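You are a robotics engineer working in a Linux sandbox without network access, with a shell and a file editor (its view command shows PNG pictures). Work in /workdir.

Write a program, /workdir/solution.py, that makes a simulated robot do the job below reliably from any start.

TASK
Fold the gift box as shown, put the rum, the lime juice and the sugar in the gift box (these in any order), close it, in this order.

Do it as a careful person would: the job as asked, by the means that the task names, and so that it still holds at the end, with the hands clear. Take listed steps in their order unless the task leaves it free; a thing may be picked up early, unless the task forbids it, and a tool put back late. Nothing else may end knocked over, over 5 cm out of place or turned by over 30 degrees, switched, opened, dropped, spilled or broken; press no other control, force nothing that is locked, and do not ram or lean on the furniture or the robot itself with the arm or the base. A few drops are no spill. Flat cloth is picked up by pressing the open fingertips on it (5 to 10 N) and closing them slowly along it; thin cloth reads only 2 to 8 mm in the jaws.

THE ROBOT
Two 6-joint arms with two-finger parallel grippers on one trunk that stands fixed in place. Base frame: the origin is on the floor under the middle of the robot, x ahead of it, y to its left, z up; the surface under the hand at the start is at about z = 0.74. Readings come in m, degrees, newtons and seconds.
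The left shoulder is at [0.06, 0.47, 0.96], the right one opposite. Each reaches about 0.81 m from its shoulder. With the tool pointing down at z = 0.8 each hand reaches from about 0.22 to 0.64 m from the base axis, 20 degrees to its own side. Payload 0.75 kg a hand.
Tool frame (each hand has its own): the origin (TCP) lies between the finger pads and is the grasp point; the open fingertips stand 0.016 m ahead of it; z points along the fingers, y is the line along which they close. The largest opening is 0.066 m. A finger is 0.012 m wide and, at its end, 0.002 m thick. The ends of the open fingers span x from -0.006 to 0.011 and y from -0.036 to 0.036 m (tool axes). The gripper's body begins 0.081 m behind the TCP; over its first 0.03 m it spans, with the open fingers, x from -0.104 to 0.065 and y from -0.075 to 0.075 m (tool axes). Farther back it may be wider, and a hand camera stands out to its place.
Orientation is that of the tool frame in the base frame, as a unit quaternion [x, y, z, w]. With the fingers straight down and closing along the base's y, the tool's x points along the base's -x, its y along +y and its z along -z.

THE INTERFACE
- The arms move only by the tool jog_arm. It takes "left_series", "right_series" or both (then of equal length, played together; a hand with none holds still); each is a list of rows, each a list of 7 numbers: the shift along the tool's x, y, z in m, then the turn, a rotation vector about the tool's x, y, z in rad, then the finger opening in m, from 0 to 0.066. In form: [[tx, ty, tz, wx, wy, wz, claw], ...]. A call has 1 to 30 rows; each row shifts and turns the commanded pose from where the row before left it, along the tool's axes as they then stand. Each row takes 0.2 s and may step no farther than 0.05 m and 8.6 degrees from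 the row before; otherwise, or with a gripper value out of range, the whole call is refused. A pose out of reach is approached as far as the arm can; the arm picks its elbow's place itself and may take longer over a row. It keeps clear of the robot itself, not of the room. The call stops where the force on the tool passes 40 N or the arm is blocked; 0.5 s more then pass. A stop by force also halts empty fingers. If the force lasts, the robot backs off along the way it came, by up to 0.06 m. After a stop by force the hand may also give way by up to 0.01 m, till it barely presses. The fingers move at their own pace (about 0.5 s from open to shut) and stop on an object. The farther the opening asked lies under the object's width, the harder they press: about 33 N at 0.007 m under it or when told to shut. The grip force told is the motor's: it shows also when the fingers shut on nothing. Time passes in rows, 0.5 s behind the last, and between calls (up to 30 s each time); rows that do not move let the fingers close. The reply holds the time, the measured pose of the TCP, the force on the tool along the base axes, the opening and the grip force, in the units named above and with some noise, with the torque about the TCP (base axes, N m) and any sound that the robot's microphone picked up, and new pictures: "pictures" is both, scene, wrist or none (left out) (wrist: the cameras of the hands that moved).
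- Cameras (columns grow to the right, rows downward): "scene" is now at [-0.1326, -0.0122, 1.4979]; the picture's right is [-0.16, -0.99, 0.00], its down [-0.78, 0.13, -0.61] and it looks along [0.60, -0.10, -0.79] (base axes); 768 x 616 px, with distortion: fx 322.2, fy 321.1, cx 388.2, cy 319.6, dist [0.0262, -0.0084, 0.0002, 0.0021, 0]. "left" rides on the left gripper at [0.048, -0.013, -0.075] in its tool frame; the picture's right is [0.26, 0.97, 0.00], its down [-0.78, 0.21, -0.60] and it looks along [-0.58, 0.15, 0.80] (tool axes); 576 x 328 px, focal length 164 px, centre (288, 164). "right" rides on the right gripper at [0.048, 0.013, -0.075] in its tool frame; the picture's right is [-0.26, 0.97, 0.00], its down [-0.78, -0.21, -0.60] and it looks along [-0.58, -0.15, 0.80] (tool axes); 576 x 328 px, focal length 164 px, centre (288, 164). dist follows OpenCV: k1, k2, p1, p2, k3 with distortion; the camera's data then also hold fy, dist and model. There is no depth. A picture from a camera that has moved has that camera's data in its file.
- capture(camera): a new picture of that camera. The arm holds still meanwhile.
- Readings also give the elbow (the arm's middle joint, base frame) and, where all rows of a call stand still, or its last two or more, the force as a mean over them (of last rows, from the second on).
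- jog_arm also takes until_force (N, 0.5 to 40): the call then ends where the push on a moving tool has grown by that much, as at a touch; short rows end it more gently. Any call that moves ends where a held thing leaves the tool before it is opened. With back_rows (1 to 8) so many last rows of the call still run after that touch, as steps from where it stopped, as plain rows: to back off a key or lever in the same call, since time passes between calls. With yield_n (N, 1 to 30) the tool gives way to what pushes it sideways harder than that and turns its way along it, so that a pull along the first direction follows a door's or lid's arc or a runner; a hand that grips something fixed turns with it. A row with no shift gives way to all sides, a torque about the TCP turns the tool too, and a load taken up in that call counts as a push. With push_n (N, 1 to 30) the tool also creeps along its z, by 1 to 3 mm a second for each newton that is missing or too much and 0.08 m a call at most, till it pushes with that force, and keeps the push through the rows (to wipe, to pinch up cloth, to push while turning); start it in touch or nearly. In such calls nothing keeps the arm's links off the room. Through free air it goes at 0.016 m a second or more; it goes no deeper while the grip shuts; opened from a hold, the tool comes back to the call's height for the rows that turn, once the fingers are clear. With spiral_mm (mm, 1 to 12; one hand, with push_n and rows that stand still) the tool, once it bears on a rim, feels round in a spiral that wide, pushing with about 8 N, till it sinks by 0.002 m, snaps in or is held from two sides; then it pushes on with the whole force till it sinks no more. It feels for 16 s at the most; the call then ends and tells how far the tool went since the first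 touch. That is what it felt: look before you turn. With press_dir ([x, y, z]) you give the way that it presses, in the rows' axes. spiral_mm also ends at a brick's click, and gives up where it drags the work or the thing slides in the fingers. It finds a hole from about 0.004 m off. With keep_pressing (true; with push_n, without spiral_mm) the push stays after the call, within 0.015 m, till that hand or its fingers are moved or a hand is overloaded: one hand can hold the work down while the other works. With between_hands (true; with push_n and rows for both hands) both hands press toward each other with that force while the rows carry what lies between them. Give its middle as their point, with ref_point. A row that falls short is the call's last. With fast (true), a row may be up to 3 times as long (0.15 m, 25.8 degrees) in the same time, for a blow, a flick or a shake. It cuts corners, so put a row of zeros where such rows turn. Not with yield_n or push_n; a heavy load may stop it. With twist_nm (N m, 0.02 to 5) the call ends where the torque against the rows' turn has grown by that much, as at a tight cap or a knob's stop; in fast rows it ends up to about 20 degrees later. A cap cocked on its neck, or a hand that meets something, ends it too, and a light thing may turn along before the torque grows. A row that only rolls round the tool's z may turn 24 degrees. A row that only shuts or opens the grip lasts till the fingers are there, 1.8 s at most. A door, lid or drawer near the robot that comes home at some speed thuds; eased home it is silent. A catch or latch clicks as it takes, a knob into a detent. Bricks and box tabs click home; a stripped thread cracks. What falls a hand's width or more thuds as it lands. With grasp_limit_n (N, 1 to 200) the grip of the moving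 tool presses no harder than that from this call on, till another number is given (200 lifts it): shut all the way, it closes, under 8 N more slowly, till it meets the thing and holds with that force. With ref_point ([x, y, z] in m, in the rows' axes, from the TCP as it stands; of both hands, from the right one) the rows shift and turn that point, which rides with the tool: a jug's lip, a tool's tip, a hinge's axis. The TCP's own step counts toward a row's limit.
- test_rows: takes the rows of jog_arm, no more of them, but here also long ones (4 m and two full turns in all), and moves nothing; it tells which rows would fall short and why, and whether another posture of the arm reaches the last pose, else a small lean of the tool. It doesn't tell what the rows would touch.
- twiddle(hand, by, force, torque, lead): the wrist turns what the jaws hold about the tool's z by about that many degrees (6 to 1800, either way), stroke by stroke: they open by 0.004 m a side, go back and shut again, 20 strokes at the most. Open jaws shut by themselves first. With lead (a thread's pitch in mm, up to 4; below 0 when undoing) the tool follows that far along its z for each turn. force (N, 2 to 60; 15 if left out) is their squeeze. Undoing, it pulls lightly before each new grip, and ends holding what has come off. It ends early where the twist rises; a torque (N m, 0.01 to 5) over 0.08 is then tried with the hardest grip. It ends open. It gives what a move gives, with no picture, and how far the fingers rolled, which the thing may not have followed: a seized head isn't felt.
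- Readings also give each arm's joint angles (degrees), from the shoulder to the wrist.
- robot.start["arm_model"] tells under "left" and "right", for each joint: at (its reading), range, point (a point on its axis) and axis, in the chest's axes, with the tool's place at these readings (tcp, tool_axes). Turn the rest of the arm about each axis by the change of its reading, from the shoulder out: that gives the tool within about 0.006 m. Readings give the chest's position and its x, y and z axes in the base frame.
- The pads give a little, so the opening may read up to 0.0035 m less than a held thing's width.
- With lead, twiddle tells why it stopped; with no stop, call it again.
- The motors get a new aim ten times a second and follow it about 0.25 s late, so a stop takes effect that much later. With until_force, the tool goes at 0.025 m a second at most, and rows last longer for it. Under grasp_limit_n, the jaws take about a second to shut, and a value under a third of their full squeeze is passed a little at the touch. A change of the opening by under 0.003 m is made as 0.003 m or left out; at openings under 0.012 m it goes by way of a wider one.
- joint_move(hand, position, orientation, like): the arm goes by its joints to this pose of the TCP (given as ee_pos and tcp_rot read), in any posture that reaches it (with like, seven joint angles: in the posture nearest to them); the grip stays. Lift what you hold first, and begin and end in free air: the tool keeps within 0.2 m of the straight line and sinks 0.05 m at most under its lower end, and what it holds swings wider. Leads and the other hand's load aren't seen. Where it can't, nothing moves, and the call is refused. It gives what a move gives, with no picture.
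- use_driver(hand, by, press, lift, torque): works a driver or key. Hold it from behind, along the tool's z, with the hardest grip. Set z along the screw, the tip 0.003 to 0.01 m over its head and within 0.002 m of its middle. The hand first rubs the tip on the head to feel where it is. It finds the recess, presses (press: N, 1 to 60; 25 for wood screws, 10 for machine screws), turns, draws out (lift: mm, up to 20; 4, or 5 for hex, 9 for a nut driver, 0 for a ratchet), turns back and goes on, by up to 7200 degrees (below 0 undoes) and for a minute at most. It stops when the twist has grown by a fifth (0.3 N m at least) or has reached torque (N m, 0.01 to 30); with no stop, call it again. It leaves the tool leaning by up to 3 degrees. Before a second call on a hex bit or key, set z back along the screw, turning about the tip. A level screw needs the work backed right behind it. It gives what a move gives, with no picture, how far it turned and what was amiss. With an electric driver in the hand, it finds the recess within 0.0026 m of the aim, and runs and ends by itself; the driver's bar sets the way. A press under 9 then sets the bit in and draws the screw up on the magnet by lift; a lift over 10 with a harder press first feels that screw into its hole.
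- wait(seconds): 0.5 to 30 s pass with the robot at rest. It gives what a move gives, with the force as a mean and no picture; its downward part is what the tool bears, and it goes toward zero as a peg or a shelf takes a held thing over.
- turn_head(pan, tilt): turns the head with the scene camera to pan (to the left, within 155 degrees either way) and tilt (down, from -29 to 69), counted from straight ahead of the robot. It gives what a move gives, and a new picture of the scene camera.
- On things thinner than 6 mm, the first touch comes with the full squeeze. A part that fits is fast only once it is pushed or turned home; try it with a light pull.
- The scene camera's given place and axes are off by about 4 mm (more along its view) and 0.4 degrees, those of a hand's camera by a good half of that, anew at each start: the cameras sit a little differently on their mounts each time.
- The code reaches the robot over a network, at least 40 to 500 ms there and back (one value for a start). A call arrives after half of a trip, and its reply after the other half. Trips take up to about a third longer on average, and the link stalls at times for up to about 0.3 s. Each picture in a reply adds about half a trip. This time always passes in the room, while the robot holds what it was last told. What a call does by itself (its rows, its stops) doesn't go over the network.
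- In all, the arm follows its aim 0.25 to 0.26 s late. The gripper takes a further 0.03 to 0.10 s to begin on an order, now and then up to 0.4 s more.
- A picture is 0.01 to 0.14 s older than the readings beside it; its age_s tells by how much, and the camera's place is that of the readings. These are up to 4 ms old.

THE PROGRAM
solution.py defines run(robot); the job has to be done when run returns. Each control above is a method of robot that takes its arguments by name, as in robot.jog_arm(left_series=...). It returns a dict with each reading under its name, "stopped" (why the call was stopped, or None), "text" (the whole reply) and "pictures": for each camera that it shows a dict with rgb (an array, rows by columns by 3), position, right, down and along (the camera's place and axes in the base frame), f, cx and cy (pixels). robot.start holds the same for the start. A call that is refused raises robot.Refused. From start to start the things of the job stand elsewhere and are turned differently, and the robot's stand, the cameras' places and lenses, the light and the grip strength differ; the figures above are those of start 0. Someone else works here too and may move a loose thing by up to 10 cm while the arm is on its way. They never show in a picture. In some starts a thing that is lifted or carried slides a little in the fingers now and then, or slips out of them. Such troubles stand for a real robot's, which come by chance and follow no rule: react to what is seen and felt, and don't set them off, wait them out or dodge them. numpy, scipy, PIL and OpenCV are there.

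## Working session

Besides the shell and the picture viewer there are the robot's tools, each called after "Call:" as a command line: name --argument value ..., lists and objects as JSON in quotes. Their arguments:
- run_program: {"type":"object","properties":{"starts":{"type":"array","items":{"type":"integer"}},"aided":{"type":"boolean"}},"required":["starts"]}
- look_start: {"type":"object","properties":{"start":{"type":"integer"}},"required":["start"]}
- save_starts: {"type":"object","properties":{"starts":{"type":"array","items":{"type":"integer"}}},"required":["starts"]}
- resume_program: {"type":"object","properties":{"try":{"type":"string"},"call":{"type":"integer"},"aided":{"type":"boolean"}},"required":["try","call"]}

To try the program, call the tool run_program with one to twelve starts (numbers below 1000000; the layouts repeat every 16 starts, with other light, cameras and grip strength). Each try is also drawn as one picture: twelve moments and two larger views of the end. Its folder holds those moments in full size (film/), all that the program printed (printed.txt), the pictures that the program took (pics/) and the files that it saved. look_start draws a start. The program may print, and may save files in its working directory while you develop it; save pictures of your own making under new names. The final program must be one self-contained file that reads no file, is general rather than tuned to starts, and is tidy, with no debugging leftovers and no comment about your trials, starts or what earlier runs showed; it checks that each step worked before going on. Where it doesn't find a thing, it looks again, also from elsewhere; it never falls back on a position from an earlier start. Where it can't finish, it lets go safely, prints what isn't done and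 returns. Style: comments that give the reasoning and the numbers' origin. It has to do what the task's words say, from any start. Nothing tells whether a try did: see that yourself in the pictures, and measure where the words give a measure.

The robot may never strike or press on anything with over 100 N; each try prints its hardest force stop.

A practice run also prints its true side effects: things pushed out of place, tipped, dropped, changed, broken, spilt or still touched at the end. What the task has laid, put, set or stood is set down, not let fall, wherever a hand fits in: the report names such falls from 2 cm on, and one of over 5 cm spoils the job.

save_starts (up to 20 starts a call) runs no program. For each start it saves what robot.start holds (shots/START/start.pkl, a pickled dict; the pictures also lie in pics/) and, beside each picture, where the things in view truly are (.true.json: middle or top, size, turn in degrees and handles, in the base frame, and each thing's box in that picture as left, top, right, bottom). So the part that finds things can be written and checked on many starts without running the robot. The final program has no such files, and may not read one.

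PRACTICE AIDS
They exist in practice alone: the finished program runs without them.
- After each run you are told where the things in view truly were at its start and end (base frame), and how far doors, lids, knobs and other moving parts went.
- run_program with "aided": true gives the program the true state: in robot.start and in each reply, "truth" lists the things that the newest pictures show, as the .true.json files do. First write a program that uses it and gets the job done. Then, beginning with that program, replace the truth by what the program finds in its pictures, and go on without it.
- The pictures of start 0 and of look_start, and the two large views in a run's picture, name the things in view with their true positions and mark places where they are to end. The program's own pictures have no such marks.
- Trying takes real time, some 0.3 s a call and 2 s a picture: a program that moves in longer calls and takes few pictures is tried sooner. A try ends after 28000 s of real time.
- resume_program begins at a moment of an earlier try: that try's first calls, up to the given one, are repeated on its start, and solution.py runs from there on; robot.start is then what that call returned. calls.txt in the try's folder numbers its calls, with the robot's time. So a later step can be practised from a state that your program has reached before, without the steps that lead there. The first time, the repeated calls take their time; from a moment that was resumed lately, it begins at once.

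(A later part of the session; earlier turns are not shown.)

```bash
cd /workdir; cat dev/job.py
```

```text
U, V, UP = np.eye(3)
OWN = {"left": 1, "right": -1}


def spin(axis, degrees):
    return turn(np.asarray(axis, float) * np.radians(degrees))


def tool(lean_u, lean_v, az):
    """Orientation with the wrist leaning by these degrees toward +u and +v; the fingers close toward azimuth az."""
    z = -unit([np.tan(np.radians(lean_u)), np.tan(np.radians(lean_v)), 1])
    y = np.array([np.cos(np.radians(az)), np.sin(np.radians(az)), 0])
    y = unit(y - z * (y @ z))
    return np.c_[np.cross(y, z), y, z]


def astride(out, side, roll, lean):
    """Orientation that closes across a crease: finger `side` is the outer one, the wrist is rolled outward by
    `roll` and leans along the crease (toward UP x out) by `lean` degrees."""
    y = side * out
    return spin(np.cross(UP, out), roll) @ spin(out, -lean) @ np.c_[np.cross(y, -UP), y, -UP]


def heel(rot):
    """From the middle of a fingertip to its lower corner (mm)."""
    return rot[:, 0] * np.clip(2.5 - 100 * rot[2, 0], -6, 11)


def radial(out, degrees, r, off=0.0):
    """The point r along a panel that is folded up by this angle, and off its middle plane on the outer side."""
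    c, s = np.cos(np.radians(degrees)), np.sin(np.radians(degrees))
    return out * (r * c + off * s) + UP * (r * s - off * c)


class Job:
    def __init__(self, robot):
        self.body = Body(robot)
        self.arms = self.body.arms
        self.eye = Tracker(self.body)

    def at(self, place, rot):
        """Pose for a place (mm) and an orientation in the box's axes."""
        return self.eye.box @ frame(rot, np.array(place, float) / 1000)

    def where(self, hand):
        return apply(inverse(self.eye.box), self.arms[hand].pose[:3, 3]) * 1000

    def force(self, force):
        return self.eye.box[:3, :3] @ np.asarray(force, float)

    def rise(self, hand, height):
        pose = self.arms[hand].aim
        if pose[2, 3] < TABLE + height / 1000:
            self.body.move(hand, [frame(pose[:3, :3], [*pose[:2, 3], TABLE + height / 1000])], 0.015)

    def park(self, hand):
        self.rise(hand, 110)
        self.body.swing(hand, frame(tool(0, 0, 90), [0.33, OWN[hand] * 0.42, TABLE + 0.22]))

    def calibrate(self, hand):
        s = OWN[hand]
        for x, y, z, lean_u, lean_v, az in ((300, 130, 150, 15, 0, 50), (340, 220, 120, 0, 0, 0), (350, 100, 110, 0, 30, 0),
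                                            (400, 130, 110, -25, 10, 80), (430, 180, 100, 0, 10, 20), (330, 40, 100, -10, 35, -20)):
            self.body.swing(hand, frame(tool(lean_u, s * lean_v, 90 + s * (az - 90)), [x / 1000, s * y / 1000, TABLE + z / 1000]))
            self.eye.look(hand, tries=6)
        self.park(hand)

    def over(self, hand, place, rot, opening, height=85):
        """Brings the hand over a place, above everything that stands."""
        self.rise(hand, height)
        self.body.swing(hand, self.at([*place[:2], height], rot), opening / 1000)

    def look(self, hand):
        self.eye.loosen()
        return self.eye.look(hand, tries=3)

    def settle(self, hand, pose, within=0.0012):
        """Corrects for where the joints' friction left the hand."""
        arm = self.arms[hand]
        self.body.move(hand, [pose], 0.008)
        for _ in range(2):
            miss = pose[:3, 3] - arm.pose[:3, 3]
            if np.linalg.norm(miss[:2]) < within:
                break
            self.body.move(hand, [frame(pos=miss * [0.8, 0.8, 0]) @ arm.aim] * 2)

    def hold(self, hand, u, v, lean_u=-10, lean_v=30, force=10):
        """Pins the board down with the shut fingers."""
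        rot = tool(lean_u, OWN[hand] * lean_v, 90)
        place = np.array([u, v, 3.0]) - heel(rot)
        self.over(hand, place, rot, 0)
        self.body.move(hand, [self.at(place + 10 * UP, rot)], 0.012)
        self.body.move(hand, [self.at(place, rot)], 0.003, push=-3 * UP)
        self.body.press(hand, -force * UP)
        note('hold', self.where(hand) - place, self.arms[hand].force)

    def slide(self, goal, spots, force=5):
        """Drags the blank to the goal pose with a fingertip of each hand."""
        for hand, spot in spots.items():
            self.hold(hand, *spot, lean_u=0, lean_v=15, force=force)
        start, tips = self.eye.box, {h: self.arms[h].aim for h in spots}
        n = int(np.clip(max(gap(start, goal)[0] / 0.006, gap(start, goal)[1] / 1.5), 4, 30))
        shifts = [blend(start, goal, s) @ inverse(start) for s in np.linspace(0, 1, n + 1)[1:]]
        self.body.together({h: [m @ tip for m in shifts] for h, tip in tips.items()}, -force * UP)
        note('slid', *[1000 * (self.arms[h].pose - self.arms[h].aim)[:3, 3] for h in spots])
        self.eye.place(goal)
        self.eye.loosen(0.01, 0.04)
        for hand in spots:
            self.rise(hand, 90)

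    def pinch(self, hand, crease, out, width, side, squeeze, upto, lean=0.0, down=10, hover=0.5):
        arm, body = self.arms[hand], self.body
        crease = np.array(crease, float)
        opening = min(66, width + 13)
        level = np.degrees(np.arcsin((3 - hover) / opening))
        middle = crease + out * (width + 2.5 - opening / 2)
        skew, trim = spin(UP, lean * side), 0.0
        rot = lambda roll: spin(np.cross(UP, out), level + trim + roll) @ skew @ astride(out, side, 0, lean)
        self.over(hand, middle, rot(0), opening, 75)
        body.move(hand, [self.at(middle + 18 * out + 32 * UP, rot(0))], 0.012, grasp_limit_n=200)
        self.look(hand)
        body.move(hand, [self.at(middle + 24 * UP, rot(0))], 0.008)
        self.settle(hand, self.at(middle + 9 * UP, rot(0)))
        body.move(hand, [frame(pos=[0, 0, TABLE + 0.002 - arm.aim[2, 3]]) @ arm.aim], 0.003, push=-3 * UP)
        for _ in range(4):
            body.move(hand, [self.at(self.where(hand), rot(0))] * 2, push=-down * UP)
            body.press(hand, -down * UP, 1)
            miss = level + np.degrees(np.arcsin(side * arm.pose[2, 1]))
            note('set', self.where(hand) - middle, miss)
            if abs(miss) < 0.25:
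                break
            trim += miss
        body.grip(hand, 0, 8, grasp_limit_n=squeeze)
        half = arm.width * 500
        note('pinch', self.where(hand) - middle, 2 * half)
        if 2 * half < width - 4:
            body.grip(hand, OPEN, 2, grasp_limit_n=200)
            raise Stop("slipped")
        pivot = self.where(hand) - half * out
        arc = lambda angles: [self.at(pivot + radial(out, t, half), rot(-t)) for t in angles]
        for angles in np.array_split(np.arange(2, upto + 1, 2), 2):
            body.trace(hand, arc(angles), [-UP * (down + squeeze * np.sin(np.radians(t))) for t in angles])
            note('rolled', arm.width * 1000, arm.force)
        snap(body, '   held', hand)
        body.grip(hand, OPEN, 2, grasp_limit_n=200)
        body.move(hand, [self.at(pivot + radial(out, upto, half) + 15 * radial(out, upto + 70, 1), rot(-upto))], 0.004)
        self.back_up(hand, 70)

    def back_up(self, hand, height):
        """Rises and rights the hand, which a leaning arm at full stretch needs to stay in reach."""
        pose = self.arms[hand].aim
        upright = turn(0.4 * np.cross(pose[:3, 2], -UP)) @ pose[:3, :3]
        self.body.move(hand, [frame(upright, [*pose[:2, 3], TABLE + height / 1000])], 0.012)

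    def sweep(self, hand, crease, out, width, side, start, upto, roll=15, lean=0.0, end_roll=0, dwell=2.0):
        """Folds a panel that already stands a little off the table with the inner face of the outer finger."""
        body, crease = self.body, np.array([*crease, 1.5])
        depth = np.clip((radial(out, start, width, 1.5)[2] - 2) / np.cos(np.radians(roll)), 6, 15)

        def pose(angle, shift=np.zeros(3)):
            rho = np.interp(angle, [50, 130], [roll, end_roll])
            rot = astride(out, side, rho, lean)
            inset = np.interp(angle, [start, 70], [depth, 11])
            tip = radial(out, angle, width, 1.5) - inset * radial(out, max(angle, 90 - rho), 1)
            return self.at(crease + tip + shift - heel(rot) - 33 * side * rot[:, 1], rot)

        def push(angle):
            return self.force(radial(out, angle + 90, 1.2 + angle / 40) - out * np.interp(angle, [35, 70], [3, 0]))

        first = inverse(self.eye.box) @ pose(start, 10 * out)
        self.over(hand, first[:3, 3] * 1000, first[:3, :3], 66, 90)
        body.move(hand, [pose(start, 10 * out + 30 * UP)], 0.012)
        self.look(hand)
        body.move(hand, [pose(start, 10 * out), pose(start, 2 * out)], 0.005)
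        note('sweep', 1000 * (self.arms[hand].pose - pose(start, 2 * out))[:3, 3])
        body.move(hand, [pose(start)] * 3, push=push(start))
        for part in np.array_split(np.arange(start, upto + 1, 3)[1:], 2):
            body.trace(hand, [pose(a) for a in part], [push(a) for a in part])
            snap(body, '   at %.0f' % part[-1], hand)
        for _ in range(int(np.ceil(dwell / 30))):
            body.robot.wait(seconds=min(dwell, 30))
        snap(body, "   end", hand)
        back = np.linspace(upto, 70, 12)[1:]
        body.move(hand, [pose(a) for a in back])
        self.rise(hand, 85)

    def tuck_ear(self, hand, su, sv, side, upto=150, lean=(0, 0), radius=36, depth=12):
        """Takes an ear of a standing side by its faces and swings it inward."""
        body, wall = self.body, ("far" if su > 0 else "near") + " side"
        ear = wall[:-4] + ("front ear" if sv > 0 else "back ear")

        def pose(stand, angle, rise=0):
            panel = folded(np.eye(4), {wall: stand, ear: angle})[ear]
            spot = apply(panel, np.array([su * (143.5 - depth), sv * (93.1 + radius), 1.5]) / 1000) * 1000
            return self.at(spot + rise * UP, tool(*lean, np.degrees(np.arctan2(side * panel[1, 2], side * panel[0, 2]))))

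        now = lambda: (self.eye.angles[wall], self.eye.angles[ear])
        first = inverse(self.eye.box) @ pose(*now())
        self.over(hand, first[:3, 3] * 1000, first[:3, :3], 50, 85)
        self.look(hand)
        stand, start = now()
        body.move(hand, [pose(stand, start, 25), pose(stand, start)], 0.01, opening=0.035)
        body.grip(hand, 0, 6, grasp_limit_n=6)
        note('ear', self.arms[hand].width * 1000, 1000 * (self.arms[hand].pose - pose(stand, start))[:3, 3])
        leaning = min(stand, 80)
        body.move(hand, [pose(leaning, a) for a in np.arange(start, 50, 5)])
        snap(body, '   mid', hand)
        body.move(hand, [pose(np.interp(a, [50, 110], [leaning, min(stand, 86)]), a) for a in np.arange(50, upto + 1, 5)])
        snap(body, '   end', hand)
        body.move(hand, [pose(min(stand, 88), a) for a in np.arange(upto, 79, -5)])
        body.grip(hand, 0.025, 3, grasp_limit_n=200)
        self.rise(hand, 85)

    def take_side(self, hand, su, v, side, lean, depth=16):
        """Grips a standing side by its faces from above and stands it upright."""
        wall, rot = ("far" if su > 0 else "near") + " side", astride(su * U, side, 0, lean)

        def pose(stand, rise=0):
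            return self.at(np.array([su * 91.5, v, 1.5]) + radial(su * U, stand, 53.2 - depth) - rise * rot[:, 2], rot)

        first = inverse(self.eye.box) @ pose(self.eye.angles[wall], 45)
        self.over(hand, first[:3, 3] * 1000, rot, 50, 85)
        self.look(hand)
        self.body.move(hand, [pose(self.eye.angles[wall], 30), pose(self.eye.angles[wall])], 0.01, opening=0.035)
        self.body.grip(hand, 0, 6, grasp_limit_n=200)
        self.body.move(hand, [pose(90)] * 2)
        note('side', self.arms[hand].width * 1000, 1000 * (self.arms[hand].pose - pose(90))[:3, 3])
        return pose(90)

    def front_pose(self, v, z, roll, opening=0.0):
        """The inner finger's tip is at (v, z)."""
        rot = astride(V, 1, roll, 0)
        return self.at(np.array([-10, v, z]) + rot[:, 1] * opening / 2, rot)

    def under_front(self):
        body, hand, pose = self.body, "left", self.front_pose
        self.over(hand, (-10, 228), astride(V, 1, 35, 0), 0, 85)
        body.move(hand, [pose(228, 35, 35)], 0.012)
        self.look(hand)
        body.move(hand, [pose(222, 4, 35)], 0.008)
        held = self.take_side("right", -1, -15, -1, 22)
        body.move("right", [frame(pos=[0, 0, 0.03]) @ held], 0.006)
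        body.move(hand, [pose(212, 3, 35), pose(203, 6, 35)], 0.003)
        body.move("right", [held], 0.005)
        body.press("right", -8 * UP)
        snap(body, '   down', hand)

    def roll_front(self):
        body, hand, pose = self.body, "left", self.front_pose
        roll = lambda a: np.interp(a, [50, 90], [35, 22])
        tip = lambda a: np.array([0, 96.7, 1.5]) + radial(V, a, 111, 4) - np.interp(a, [10, 60, 90], [8, 13, 20]) * radial(V, max(a, 72), 1)
        for part in np.array_split(np.arange(10, 91, 2.5), 3):
            body.move(hand, [pose(*tip(a)[1:], roll(a)) for a in part], push=self.force(-2 * V))
        path = [(84, 92, 22, 0), (70, 86, 22, 20), (60, 74, 22, 48), (56, 60, 22, 48), (58, 47, 18, 44), (64, 35, 10, 36), (73, 24, 4, 27), (80, 18, 0, 20)]
        for v, z, roll, opening in path:
            try:
                body.move(hand, [pose(v, z, roll, opening)], 0.004, opening=opening / 1000)
            except Stop as e:
                note(e)

    def take_front(self):
        """The left hand grips the double front wall."""
        rot = astride(V, 1, 0, 0)
        self.over("left", (0, 93.3), rot, 40, 85)
        self.look("left")
        self.body.move("left", [self.at([0, 93.3, 30], rot)], 0.01)
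        self.body.grip("left", 0, 5, grasp_limit_n=200)
        note('front', self.arms["left"].width * 1000, self.where("left"))

    def carry(self, goal):
        grip = inverse(self.eye.box) @ self.arms["left"].aim
        self.body.move("left", [goal @ grip], 0.01)
        self.eye.place(self.arms["left"].pose @ inverse(grip))

    def raise_lid(self, upto=30):
        body, hand, rot = self.body, "right", astride(-V, -1, 35, 0)
        held = self.arms["left"].aim
        self.over(hand, (0, -396), rot, 0, 85)
        body.move(hand, [self.at([0, -400, 35], rot)], 0.012)
        self.eye.loosen(0.002, 0.02)
        self.eye.look(hand, tries=3)
        body.move(hand, [self.at([0, -390, 4], rot)], 0.008)
        edge = self.at([0, 98.2, 0], np.eye(3))
        body.move("left", [edge @ frame(spin(U, -4)) @ inverse(edge) @ held] * 4)
        snap(body, '   pitched', hand)
        body.move(hand, [self.at([0, -380, 3], rot), self.at([0, -370, 6], rot)], 0.003)
        body.move("left", [held] * 3)
        body.press("left", -5 * UP)
        snap(body, '   down', hand)
        arc = lambda angles: [self.at(np.array([0, -96.7, 1.5]) + radial(-V, a, 279, 4) - 12 * radial(-V, 72, 1), rot) for a in angles]
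        body.move(hand, arc(np.arange(4, upto + 1, 1.0)))
        snap(body, '   raised', hand)
        body.move(hand, arc(np.arange(upto, 3, -2.0)) + [self.at([0, -405, 10], rot)])
        self.rise(hand, 110)

    def fold_lid_edge(self, su, upto=170, dwell=5):
        """Folds a wing (su is 1 or -1) or the flap (su is 0) of the hovering lid."""
        body, hand = self.body, "right"
        rot = astride(-V, -1, 40, 0)
        corner = rot[:, 0] * (2.5 if not su else 11 if su * rot[0, 0] < 0 else -6)

        def tip(angle):
            if su:
                return np.array([su * 87.2, np.interp(angle, [70, 100], [-313, -300]), 1.5]) + radial(su * U, angle, 32, np.interp(angle, [0, 40], [-1.5, 2]))
            return np.array([0, -332.6, 1.5]) + radial(-V, angle, 44, 4) - np.interp(angle, [10, 70], [6, 10]) * radial(-V, max(angle, 67), 1)

        pose = lambda angle, shift=np.zeros(3): self.at(tip(angle) - corner + shift, rot)
        first = np.array([tip(0)[0], -313 if su else -372.5, 3]) - tip(0)
        self.over(hand, tip(0) - 30 * V, rot, 0, 110)
        self.look(hand)
        body.move(hand, [pose(0, first - 25 * V + 40 * UP), pose(0, first - 20 * V + 2 * UP)], 0.012)
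        body.move(hand, [pose(0, first)], 0.004)
        snap(body, '   under', hand)
        self.hold("left", 0, -190, 0, 35, 12)
        snap(body, '   held', hand)
        push = lambda a: self.force(radial(su * U if su else -V, a + 90, 1 + a / 60))
        for part in np.array_split(np.arange(4 if su else 20, upto + 1, 3), 3):
            body.trace(hand, [pose(a) for a in part], [push(a) for a in part])
            snap(body, '   at %d %s %s' % (part[-1], 1000 * (self.arms[hand].pose - pose(part[-1]))[:3, 3], self.arms[hand].force), hand)
        body.robot.wait(seconds=dwell)
        body.move(hand, [pose(a) for a in np.arange(upto, 69, -8)])
        self.rise(hand, 120)
        self.rise("left", 90)
```

```bash
cd /workdir; cat dev/vision.py; cat dev/dbg.py dev/run.py dev/dry.py dev/mk.sh dev/pick.py
```

```text
BOARD = 0.003


def mirrored(outline):
    return outline + [(-u, v) for u, v in reversed(outline)]


def blank_panels():
    """name: (parent, point of the crease, axis about which it folds up, outline), in mm."""
    panels = {
        "floor": (None, (0, 0), (1, 0), mirrored([(91.5, -96.7), (91.5, 96.7)])),
        "front wall": ("floor", (0, 96.7), (1, 0), mirrored([(91.5, 96.7), (91.5, 149.6)])),
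        "wall top": ("front wall", (0, 149.6), (1, 0), mirrored([(89.5, 149.6), (89.3, 156.4)])),
        "inner wall": ("wall top", (0, 156.4), (1, 0), mirrored([(89.3, 156.4), (87, 208.4)])),
        "back wall": ("floor", (0, -96.7), (-1, 0), mirrored([(91.5, -149.6), (91.5, -96.7)])),
        "lid": ("back wall", (0, -149.6), (-1, 0), mirrored([(87.2, -332.6), (87.2, -149.6)])),
        "flap": ("lid", (0, -332.6), (-1, 0), mirrored([(71.5, -376.6), (85.5, -332.6)])),
    }
    side = [(91.5, -93.1), (144.7, -93.1), (144.7, 93.1), (91.5, 93.1)]
    ear = [(93, 93.1), (143.5, 93.1), (143.5, 135), (135, 151.5), (93, 151.5)]
    wing = [(87.2, -330), (132.4, -312), (132.4, -207), (122, -186), (107, -167), (87.2, -154)]
    tab = [(32, 208.4), (65, 208.4), (62, 211.5), (35, 211.5)]
    for name, s in (("far", 1), ("near", -1)):
        panels[name + " side"] = ("floor", (s * 91.5, 0), (0, -s), [(s * u, v) for u, v in side])
        panels[name + " front ear"] = (name + " side", (0, 93.1), (1, 0), [(s * u, v) for u, v in ear])
        panels[name + " back ear"] = (name + " side", (0, -93.1), (-1, 0), [(s * u, -v) for u, v in ear])
        panels[name + " tab"] = ("inner wall", (0, 208.4), (1, 0), [(s * u, v) for u, v in tab])
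        panels[name + " wing"] = ("lid", (s * 87.2, 0), (0, -s), [(s * u, v) for u, v in wing])
    return panels


class Panel:
    """A convex piece of board, in the coordinates of the flat blank."""

    def __init__(self, parent, crease, axis, outline):
        self.parent = parent
        self.crease = np.array([crease[0] / 1000, crease[1] / 1000, BOARD / 2])
        self.axis = np.array([*axis, 0.0])
        corners = np.c_[np.array(outline) / 1000, np.zeros(len(outline))]
        self.corners = np.vstack([corners, corners + [0, 0, BOARD]])
        normals, offsets, rim = [[0, 0, 1], [0, 0, -1]], [BOARD, 0], []
        for a, b in zip(corners, np.roll(corners, -1, 0)):
            out = unit(np.cross(b - a, [0, 0, 1]))
            out *= np.sign(out @ (a - corners.mean(0)))
            normals.append(out)
            offsets.append(out @ a)
            n = max(1, round(np.linalg.norm(b - a) / 0.005))
            for s in (np.arange(n) + 0.5) / n:
                rim += [[a + s * (b - a) + [0, 0, z], unit(b - a), out, [0, 0, up]] for z, up in ((0, -1), (BOARD, 1))]
        self.normals, self.offsets = np.array(normals, float), np.array(offsets)
        self.rim = np.array(rim, float)

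    def hit(self, origin, rays):
        """Distance along each ray to the panel; inf where it misses."""
        rate = rays @ self.normals.T
        at = (self.offsets - self.normals @ origin) / np.where(np.abs(rate) < 1e-9, 1e-9, rate)
        enter, leave = np.where(rate < 0, at, 0).max(1), np.where(rate >= 0, at, np.inf).min(1)
        return np.where(enter < leave, enter, np.inf)


PANELS = {name: Panel(*spec) for name, spec in blank_panels().items()}


def folded(pose, angles):
    """Pose of each panel, for the floor's pose and the creases' angles (degrees)."""
    poses = {"floor": pose}
    for name, panel in PANELS.items():
        if panel.parent:
            rot = turn(panel.axis * np.radians(angles.get(name, 0.0)))
            poses[name] = poses[panel.parent] @ frame(rot, panel.crease - rot @ panel.crease)
    return poses


class View:
    """A picture with its camera."""

    def __init__(self, picture):
        u, _, vt = np.linalg.svd(np.array([picture["right"], picture["down"], picture["along"]], float).T)
        self.pose = frame(u @ vt, picture["position"])
        self.focal = np.array([picture["f"], picture.get("fy") or picture["f"]], float)
        self.centre = np.array([picture["cx"], picture["cy"]], float) - 0.5
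        self.dist = np.array(picture["dist"] if picture.get("dist") is not None else np.zeros(5), float)
        self.rgb = cv2.GaussianBlur(np.asarray(picture["rgb"], np.float32), (0, 0), 0.7)
        self.size = np.array(self.rgb.shape[1::-1])

    def pixels(self, points):
        """Pixels of points given in the camera's axes."""
        x, y = points[..., 0] / points[..., 2], points[..., 1] / points[..., 2]
        k1, k2, p1, p2, k3 = self.dist
        r2 = np.minimum(x * x + y * y, 3.0)
        grow = 1 + r2 * (k1 + r2 * (k2 + r2 * k3))
        bent = [x * grow + 2 * p1 * x * y + p2 * (r2 + 2 * x * x), y * grow + p1 * (r2 + 2 * y * y) + 2 * p2 * x * y]
        return np.stack(bent, -1) * self.focal + self.centre

    def rays(self, pixels):
        rays = np.c_[(pixels - self.centre) / self.focal, np.ones(len(pixels))]
        for _ in range(5 if self.dist.any() else 0):
            rays[:, :2] += (pixels - self.pixels(rays)) / self.focal
        return rays

    def colours(self, pixels):
        grid = pixels.reshape(len(pixels), -1, 2).astype(np.float32)
        return cv2.remap(self.rgb, grid[..., 0], grid[..., 1], cv2.INTER_LINEAR).reshape(*pixels.shape[:-1], 3)

    def inside(self, pixels, margin=1):
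        return ((pixels >= margin) & (pixels <= self.size - 1 - margin)).all(-1)


def depth(poses, rays):
    """Distance to the board along rays from the origin, for panel poses in the camera's axes."""
    return np.min([PANELS[n].hit(inverse(m)[:3, 3], rays @ m[:3, :3]) for n, m in poses.items()], 0)


def silhouette(view, poses):
    """Points of the board's outline against its background: panel names, flat places, pixels, outward normals."""
    names, places, pixels, normals = [], [], [], []
    for name, m in poses.items():
        rim = PANELS[name].rim
        point, along, out, up = apply(m, rim[:, 0]), *(rim[:, i] @ m[:3, :3].T for i in (1, 2, 3))
        # An edge is a contour where just one of its two faces looks at the camera.
        keep = ((point * out).sum(1) * (point * up).sum(1) < 0) & (point[:, 2] > 0.03)
        point, away = point[keep], np.cross(point, along)[keep]
        away *= np.sign((away * (out + up)[keep]).sum(1))[:, None]
        names += [name] * len(point)
        places.append(rim[keep, 0])
        pixels.append(view.pixels(point))
        normals.append(away[:, :2] / np.linalg.norm(away[:, :2], axis=1, keepdims=True))
    names, places, pixels, normals = np.array(names), np.vstack(places), np.vstack(pixels), np.vstack(normals)
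    keep = view.inside(pixels, 4)
    for off in (1.0, 4.0):
        keep[keep] = np.isinf(depth(poses, view.rays(pixels[keep] + off * normals[keep])))
    return names[keep], places[keep], pixels[keep], normals[keep]


def find_edges(view, pixels, normals, reach):
    """How far out along each normal the board's brown gives way to the table; nan where it doesn't."""
    offs = np.arange(-reach - 4, reach + 5.0)
    path = pixels[:, None] + offs[None, :, None] * normals[:, None]
    rgb = view.colours(path)
    light, brown = rgb.sum(2) + 1, rgb[..., 0] - rgb[..., 2]
    n = 2 * reach + 1
    before, after = (lambda a: (a[:, :n] + a[:, 1:n + 1]) / 2), (lambda a: (a[:, 7:n + 7] + a[:, 8:]) / 2)
    tint = brown / light
    seen = view.inside(path)
    good = seen[:, :n] & seen[:, 8:] & (before(tint) > 0.06) & (before(tint) - after(tint) > 0.025)
    good &= (after(light) > 0.4 * before(light)) & (before(brown) > after(brown) + 12)
    slope = np.where(good, brown[:, 3:n + 3] - brown[:, 5:n + 5], 0)
    best = (slope / (1 + (offs[4:-4] / reach) ** 2)).argmax(1)
    rows = np.arange(len(best))
    around = np.stack([brown[rows, best + 3 + k] - brown[rows, best + 5 + k] for k in (-2, -1, 0, 1, 2)], 1).clip(0) ** 2
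    fine = around @ np.arange(-2, 3) / (around.sum(1) + 1e-6)
    return np.where(slope[rows, best] > 3, offs[best + 4] + fine, np.nan)


def fit(view, model, x, reaches):
    """Fits model(x) -> panel poses in the camera's axes to the outline seen; x is counted in standard deviations.

    Returns x, its covariance and how many outline points agree, of how many that nothing dark hides."""
    info, agree, total = np.eye(len(x)), 0, 0
    for reach in reaches:
        names, places, pixels, normals = silhouette(view, model(x))
        if len(names) < 8:
            return x, np.eye(len(x)), 0, 0
        offs = find_edges(view, pixels, normals, reach)
        ok = np.isfinite(offs)
        light = np.minimum(*(view.colours(pixels + k * normals).sum(1) for k in (-3, 3)))
        total = int((ok | (light > 0.45 * np.percentile(light, 90))).sum())
        names, places, normals, goal = names[ok], places[ok], normals[ok], (pixels + offs[:, None] * normals)[ok]
        groups = {n: names == n for n in set(names)}

        def misses(x):
            poses, points = model(x), np.zeros((len(places), 3))
            for n, rows in groups.items():
                points[rows] = apply(poses[n], places[rows])
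            return ((view.pixels(points) - goal) * normals).sum(1)

        miss = misses(x)
        jac = np.stack([(misses(x + d) - miss) / 1e-3 for d in np.eye(len(x)) * 1e-3], 1)
        step = np.zeros(len(x))
        for scale in np.array([1, 0.5, 0.3, 0.2, 0.2]) * max(reach, 4):
            weight = 0.3 / (1 + ((miss + jac @ step) / scale) ** 2) ** 2 / max(1.0, scale / 2) ** 2
            info = jac.T @ (jac * weight[:, None]) + np.eye(len(x))
            step = -np.linalg.solve(info, jac.T @ (weight * miss) + x)
        x = x + step
        agree = int((np.abs(miss + jac @ step) < 1.2).sum())
    return x, np.linalg.inv(info), agree, total


def nudged(pose, x):
    """The pose shifted by x[:3] and turned about its own origin by x[3:6], in outer axes."""
    return frame(turn(x[3:6]) @ pose[:3, :3], pose[:3, 3] + x[:3])


JOINTS = {"left": slice(0, 6), "right": slice(12, 18)}
MOUNT = {"left": slice(6, 12), "right": slice(18, 24), "scene": slice(24, 30)}
BOX = slice(30, 34)


class Tracker:
    """Kalman filter over the joints' zero errors, the cameras' mounts and the box's place (x, y, z, yaw)."""

    def __init__(self, body):
        self.body = body
        hand = [np.radians(2.0)] * 6 + [0.002] * 3 + [np.radians(0.25)] * 3
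        self.cov = np.diag(np.array(hand * 2 + [0.004] * 3 + [np.radians(0.4)] * 3 + [0.01, 0.01, 0.001, 0.05]) ** 2)
        self.state = np.zeros(34)
        self.state[BOX] = [0.4, 0, TABLE, 0]
        self.angles, self.unsure = {}, {}

    @staticmethod
    def box_at(state):
        return frame(turn([0, 0, state[BOX][3]]), state[BOX][:3])

    @property
    def box(self):
        return self.box_at(self.state)

    def place(self, pose):
        self.state[BOX] = [*pose[:2, 3], self.state[BOX][2], np.arctan2(pose[1, 0], pose[0, 0])]

    def loosen(self, shift=0.004, yaw=0.02):
        self.cov[BOX, BOX] += np.diag([shift, shift, 0, yaw]) ** 2

    def camera(self, name, view, state):
        if name == "scene":
            return view.pose @ nudged(np.eye(4), state[MOUNT[name]])
        arm = self.body.arms[name]
        return arm.forward(arm.q + state[JOINTS[name]])[0] @ nudged(inverse(arm.reading) @ view.pose, state[MOUNT[name]])

    def capture(self, name):
        return View(self.body.robot.capture(camera=name)["pictures"][name])

    def look(self, name, view=None, tries=1):
        """Updates the estimate from a picture; tells whether the box was seen where it was thought to be."""
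        view = view or self.capture(name)
        root, n, loose = np.linalg.cholesky(self.cov), len(self.state), list(self.unsure)
        spread = np.array([self.unsure[k] for k in loose])
        # Play in the joints makes each picture's camera pose a little its own.
        play = np.array([0.0007] * 3 + [0.003] * 3) * (0.2 if name == "scene" else 1)

        def angles(x):
            return {**self.angles, **{k: self.angles.get(k, 0) + d for k, d in zip(loose, x[n + 6:] * spread)}}

        def model(x):
            state = self.state + root @ x[:n]
            return folded(inverse(nudged(self.camera(name, view, state), x[n:n + 6] * play)) @ self.box_at(state), angles(x))

        size, best = n + 6 + len(loose), None
        for i in range(tries + 1):
            guess = np.random.default_rng(i).normal(size=size) * (i > 1)
            found = fit(view, model, guess, [10, 6, 3, 3] if i == 0 else [30, 30, 20, 12, 6, 3, 3])
            best = found if best is None or found[2] > best[2] else best
            if best[2] > 0.85 * best[3]:
                break
        x, cov, agree, total = best
        good = agree >= 40 and agree > 0.4 * total
        self.last = (name, agree, total, round(float(np.linalg.norm(x)), 1), good)
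        self.shown = (view, model(x))
        if good:
            self.angles = angles(x)
            self.seen = dict(zip(loose, spread * np.sqrt(np.diag(cov))[n + 6:]))
            self.state, self.cov = self.state + root @ x[:n], root @ cov[:n, :n] @ root.T
            for hand, arm in self.body.arms.items():
                arm.error = self.state[JOINTS[hand]].copy()
        return good

import pickle
np.set_printoptions(precision=1,suppress=True,linewidth=200)
SHORT={'front wall':'FW','wall top':'WT','inner wall':'IW','left front ear':'fFE','right front ear':'nFE','left back ear':'fBE','right back ear':'nBE','lid flap':'FL','left side':'fS','right side':'nS','left lid wing':'fW','right lid wing':'nW','lid':'LID','back wall':'BW'}
MINE={'FW':'front wall','WT':'wall top','IW':'inner wall','fFE':'far front ear','nFE':'near front ear','fBE':'far back ear','nBE':'near back ear','FL':'flap','fS':'far side','nS':'near side','fW':'far wing','nW':'near wing','LID':'lid','BW':'back wall'}
class Spy:
    """counts calls, keeps the newest truth"""
    def __init__(s,robot,n=0): s._r=robot; s.start=robot.start; s.Refused=robot.Refused; s.n=n; s.T={}; s.fresh={}; s.note(robot.start)
    def note(s,reply):
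        t=reply.get('truth') or []
        if isinstance(t,dict): t=t['things']
        if reply.get('pictures'): s.fresh={x['name']:x for x in t}; s.T.update(s.fresh)
    def __getattr__(s,k):
        f=getattr(s._r,k)
        def call(**kw):
            s.n+=1; r=f(**kw); s.note(r)
            for line in r['text'].splitlines():
                if any(w in line.lower() for w in ('click','thud','heard','sound','microph','crack')): print('   SOUND',s.n,line[:150],[k for k in r if line.startswith(k)])
            return r
        return call
def true_box(T):
    b=T['gift box']; a=np.radians((b['yaw']+360)%360-180)
    return frame(turn([0,0,a]),[b['centre'][0],b['centre'][1],TABLE])
def state(T):
    b=T.get('gift box',{})
    return 'box %s %s t%s '%(b.get('centre'),b.get('yaw'),b.get('tilt'))+' '.join('%s%.0f'%(s,T['gift box '+n]['now']) for n,s in SHORT.items() if 'gift box '+n in T and abs(T['gift box '+n]['now'])>0.5)
def truth_angles(T): return {MINE[s]:T['gift box '+n]['now'] for n,s in SHORT.items() if 'gift box '+n in T}
def snap(b,tag='',cam='scene'):
    b.robot.capture(camera=cam); print(tag,'#%d'%b.robot.n,state(b.robot.fresh))
def overlay(view,poses):
    im=view.rgb.clip(0,255).astype(np.uint8).copy()
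    n,pl,px,nr=silhouette(view,poses); o=find_edges(view,px,nr,3) if len(px) else []
    for p,k in zip(px,o): cv2.circle(im,tuple((p+.5).astype(int)),1,(0,0,255) if abs(k)<1.2 else (255,0,0),-1)
    return im
def checkpoint(name,job):
    r=job.body.robot; job.body.robot=None; rep=job.body.reply; job.body.reply=None; job.eye.shown=None
    def dump(o): return {k:v for k,v in o.__dict__.items() if k not in ('body','eye','arms','robot')}
    pickle.dump(dict(n=r.n,T=r.T,job=dump(job),eye=dump(job.eye),body=dump(job.body),arms={h:dump(a) for h,a in job.body.arms.items()}),open('ck_%s.pkl'%name,'wb'))
    job.body.robot=r; job.body.reply=rep; print('CHECKPOINT',name,r.n)
def restore(robot,blob):
    import base64,zlib
    d=pickle.loads(zlib.decompress(base64.b64decode(blob)))
    def make(c,v): o=c.__new__(c); o.__dict__.update(v); return o
    body=make(Body,d['body']); body.arms={h:make(Arm,v) for h,v in d['arms'].items()}; body.robot=Spy(robot,d['n']); body.robot.T={**d['T'],**body.robot.T}
    eye=make(Tracker,d['eye']); eye.body=body; job=make(Job,d['job']); job.body=body; job.eye=eye; job.arms=body.arms
    return job
def note(*a): print('  ',*[round(float(x),1) if isinstance(x,(float,np.floating)) else x for x in a])
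_look=Tracker.look
LOOKS=[]
def spy_look(self,name,view=None,tries=1):
    view=view or self.capture(name); r=self.body.robot
    if TRUE_ANGLES: self.angles.update(truth_angles(r.T)); self.unsure={}
    rec=dict(pos=view.pose[:3,3],mean=view.rgb.mean(),n=r.n,name=name,state=self.state.copy(),cov=self.cov.copy(),angles=dict(self.angles),unsure=dict(self.unsure),T=dict(r.T),fresh=list(r.fresh),arms={h:(a.q.copy(),a.reading.copy(),a.width) for h,a in self.body.arms.items()})
    ok=_look(self,name,view,tries); LOOKS.append(rec); pickle.dump(LOOKS,open('looks.pkl','wb'))
    d=inverse(true_box(r.T))@self.box
    if not ok or np.abs(d[:2,3]).max()>0.003: note('look',self.last,'err',d[:2,3]*1000,np.degrees(np.arctan2(d[1,0],d[0,0])))
    return ok
Tracker.look=spy_look
TRUE_ANGLES=True
def run(robot):
    j=restore(robot,BLOB); b=j.body
    try:
        b.grip('right',0.035); j.park('right')
        j.take_front(); j.carry(frame(np.eye(3),[.37,.18,TABLE])); snap(b)
        j.raise_lid(); b.grip('left',0.04); j.rise('left',90); snap(b); checkpoint('hover',j)
        for su in (1,-1,0):
            j.fold_lid_edge(su); snap(b); checkpoint('lid%d'%su,j)
    except Stop as e: print(e); snap(b,'','right'); j.rise('right',120)
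"""kinematic dry run: prints reach margins and clearances of each call"""
import sys,pickle,numpy as np,io,contextlib
src=''.join(open('/workdir/dev/%s.py'%n).read() for n in ('motion','vision','job'))
exec(src)
np.set_printoptions(precision=1,suppress=True,linewidth=200)
def boxpts(x,y,z,n=4): return np.array(np.meshgrid(np.linspace(*x,n),np.linspace(*y,n),np.linspace(*z,n))).reshape(3,-1).T
HANDPTS=np.vstack([boxpts((-22,22),(-75,75),(-120,-81),6),boxpts((35,60),(-25,25),(-100,-72)),boxpts((-108,-50),(-30,30),(-135,-81)),boxpts((-28,28),(-28,28),(-230,-120),5)])/1000-[0,0,TIP]
def note(*a): pass
def snap(*a): pass
class Dry:
    def __init__(s): s.start=pickle.load(open('/workdir/shots/9/start.pkl','rb')); s.stat={}
    def wait(s,**k): pass
def dry(x=.395,y=.11,yaw=0):
    j=Job(Dry()); j.eye.place(frame(spin(UP,yaw),[x,y,0])); b=j.body; st=b.robot.stat
    def low(k,v): st[k]=min(st.get(k,9e9),v)
    def visit(hand,q):
        arm=b.arms[hand]; arm.q=q; pose=arm.forward(q)[0]; P=apply(pose,HANDPTS)
        o=b.arms['right' if hand=='left' else 'left']; O=apply(o.pose,HANDPTS)
        from scipy.spatial import cKDTree
        low('hands',1000*cKDTree(O).query(P)[0].min()); low('table',1000*(P[:,2].min()-TABLE))
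        low('plate',1000*np.maximum(P[:,0]-.175,P[:,2]-.838).min()); low('-card',-1000*(P[:,0]-.58*(P[:,2]-TABLE)).max())
        low('elbow',178-np.degrees(q[2])); low('straight',np.degrees(q[2])); low('J5',abs(np.degrees(q[4]))); low('limit',np.degrees(np.minimum(q-arm.limits[:,0],arm.limits[:,1]-q).min()))
    for h,arm in b.arms.items():
        def lead(path,forces,arm=arm,h=h):
            for q in path: visit(h,q)
            arm.goal=path[-1]; return [arm.forward(q)[0] for q in path]
        arm.lead=lead; arm.learn=lambda m:None
    def play(hand,commands,**k): b.arms[hand].command=commands[-1]; b.arms[hand].width=max(b.arms[hand].opening,0.061 if 'grasp_limit_n' in k else 0)
    b.play=play; j.eye.look=lambda *a,**k:True
    b.together=lambda paths,f:[b.trace(h,p,[f]*len(p)) for h,p in paths.items()]
    for h in HANDS: j.park(h)
    def do(name,*a,**k):
        st.clear()
        try: getattr(j,name)(*a,**k); r=''
        except Stop as e: r=str(e)
        print('%-10s %-5s'%(name,a[0] if a and isinstance(a[0],str) else ''),' '.join('%s %.0f'%kv for kv in st.items() if kv[0]!='elbow'),r)
    j.do=do
    return j
# usage: mk.sh [run checkpoint]
cd /workdir; cat dev/motion.py dev/vision.py dev/job.py dev/dbg.py dev/run.py > solution.py
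python3 - "$@" <<'PY'
import sys,glob,base64,zlib,pickle,ast
blob=None
if len(sys.argv)>2:
    f=glob.glob('/workdir/runs/%s*/ck_%s.pkl'%(sys.argv[1],sys.argv[2]))[0]; raw=open(f,'rb').read(); blob=base64.b64encode(zlib.compress(raw)).decode(); print(f,'call',pickle.loads(raw)['n'])
open('/workdir/solution.py','a').write('\nBLOB=%r\n'%blob); ast.parse(open('/workdir/solution.py').read())
PY
import sys,glob
from PIL import Image,ImageDraw
# usage: pick.py cols run:idx run:idx ...
cols=int(sys.argv[1]); ims=[]
for a in sys.argv[2:]:
    r,i=a.split(':'); f=glob.glob('/workdir/runs/%s*/pics/%s_*.png'%(r,i))[0]; im=Image.open(f).convert('RGB')
    im=im.crop((180,220,600,460)).resize((576,328),Image.LANCZOS) if 'scene' in f else im.rotate(180)
    ImageDraw.Draw(im).text((3,3),a,fill=(255,0,0),font_size=16); ims.append(im)
W=Image.new('RGB',(576*cols,328*((len(ims)+cols-1)//cols)))
for k,im in enumerate(ims): W.paste(im,(576*(k%cols),328*(k//cols)))
W.save('/tmp/a.png')
```

View /workdir/start0/pics/000_scene.png

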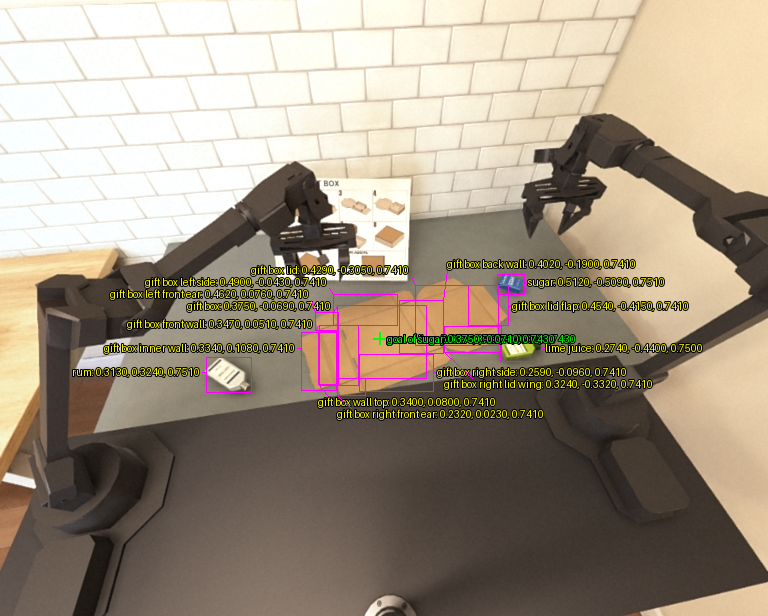

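```bash
cd /workdir; ls; ls runs | tail -5; ls shots/9 shots/9/pics; cat shots/9/pics/*scene.true.json | head -c 5000
```

```text
dev
pics
runs
shots
solution.py
start0
054_start9
055_start9
056_start9
057_start9
058_start9
shots/9:
pics
start.pkl

shots/9/pics:
000_left.json
000_left.png
000_left.true.json
000_right.json
000_right.png
000_right.true.json
000_scene.json
000_scene.png
000_scene.true.json
{"time_s": 0.0, "things": [{"name": "gift box", "centre": [0.406, 0.096, 0.741], "size": [0.183, 0.193, 0.003], "yaw": 180.0, "tilt": 0, "foot_top_z": [0.74, 0.743], "box": [281, 350, 368, 420]}, {"name": "rum", "centre": [0.667, 0.404, 0.751], "size": [0.052, 0.125, 0.022], "yaw": 123.0, "tilt": 0, "foot_top_z": [0.74, 0.762], "box": [199, 293, 230, 326]}, {"name": "gift box inside", "top": [0.405, 0.094, 0.743], "size": [0.156, 0.156], "yaw": 180.0}, {"name": "lime juice", "centre": [0.609, -0.444, 0.75], "size": [0.044, 0.105, 0.02], "yaw": 69.0, "tilt": 0, "foot_top_z": [0.74, 0.76], "box": [513, 292, 531, 323]}, {"name": "sugar", "centre": [0.325, -0.393, 0.751], "size": [0.05, 0.07, 0.022], "yaw": -136.0, "tilt": 0, "foot_top_z": [0.74, 0.762], "box": [523, 378, 558, 412]}, {"name": "gift box front wall", "centre": [0.406, 0.219, 0.741], "moves": "turns", "axis": [1.0, -0.01, 0.0], "pivot": [0.406, 0.192, 0.741], "now": -0.0, "shut_open": [90.0, 0.0], "box": [255, 354, 289, 423]}, {"name": "gift box wall top", "centre": [0.407, 0.249, 0.741], "moves": "turns", "axis": [1.0, -0.01, 0.0], "pivot": [0.407, 0.245, 0.741], "now": -0.0, "shut_open": [90.0, 0.0], "box": [253, 357, 268, 421]}, {"name": "gift box right front ear", "centre": [0.288, 0.219, 0.741], "handles": [[0.293, 0.242, 0.741]], "moves": "turns", "axis": [1.0, -0.01, 0.0], "pivot": [0.288, 0.19, 0.741],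 "now": -0.0, "shut_open": [90.0, 0.0], "box": [251, 421, 282, 444]}, {"name": "gift box inner wall", "centre": [0.407, 0.278, 0.741], "handles": [[0.407, 0.296, 0.741]], "moves": "turns", "axis": [1.0, -0.01, 0.0], "pivot": [0.407, 0.252, 0.741], "now": -0.0, "shut_open": [90.0, 0.0], "box": [229, 357, 265, 421]}, {"name": "gift box right side", "centre": [0.287, 0.097, 0.741], "moves": "turns", "axis": [0.01, 1.0, 0.0], "pivot": [0.314, 0.097, 0.741], "now": 0.0, "shut_open": [90.0, 0.0], "box": [278, 414, 368, 443]}, {"name": "gift box left front ear", "centre": [0.524, 0.217, 0.741], "handles": [[0.514, 0.24, 0.741]], "moves": "turns", "axis": [1.0, -0.01, 0.0], "pivot": [0.525, 0.188, 0.741], "now": -0.0, "shut_open": [90.0, 0.0], "box": [267, 339, 292, 356]}, {"name": "gift box right lid wing", "centre": [0.296, -0.148, 0.741], "handles": [[0.279, -0.16, 0.741]], "moves": "turns", "axis": [0.01, 1.0, 0.0], "pivot": [0.317, -0.145, 0.741], "now": 0.0, "shut_open": [90.0, 0.0], "box": [395, 405, 470, 428]}, {"name": "gift box left side", "centre": [0.524, 0.095, 0.741], "moves": "turns", "axis": [-0.01, -1.0, 0.0], "pivot": [0.497, 0.095, 0.741], "now": 0.0, "shut_open": [90.0, 0.0], "box": [290, 335, 364, 355]}, {"name": "gift box lid", "centre": [0.404, -0.145, 0.741], "moves": "turns", "axis": [-1.0, 0.01, 0.0], "pivot": [0.404, -0.054, 0.741], "now": 0.0, "shut_open": [90.0, 0.0], "box": [387, 346, 473, 411]}, {"name": "gift box right back ear", "centre": [0.287, -0.026, 0.741], "handles": [[0.291, -0.048, 0.741]], "moves": "turns", "axis": [-1.0, 0.01, 0.0], "pivot": [0.286, 0.004, 0.741], "now": 0.0, "shut_open": [90.0, 0.0], "box": [367, 414, 396, 436]}, {"name": "gift box back wall", "centre": [0.405, -0.027, 0.741], "moves": "turns", "axis": [-1.0, 0.01, 0.0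], "pivot": [0.405, -0.001, 0.741], "now": -0.0, "shut_open": [90.0, 0.0], "box": [366, 349, 392, 414]}]}
```

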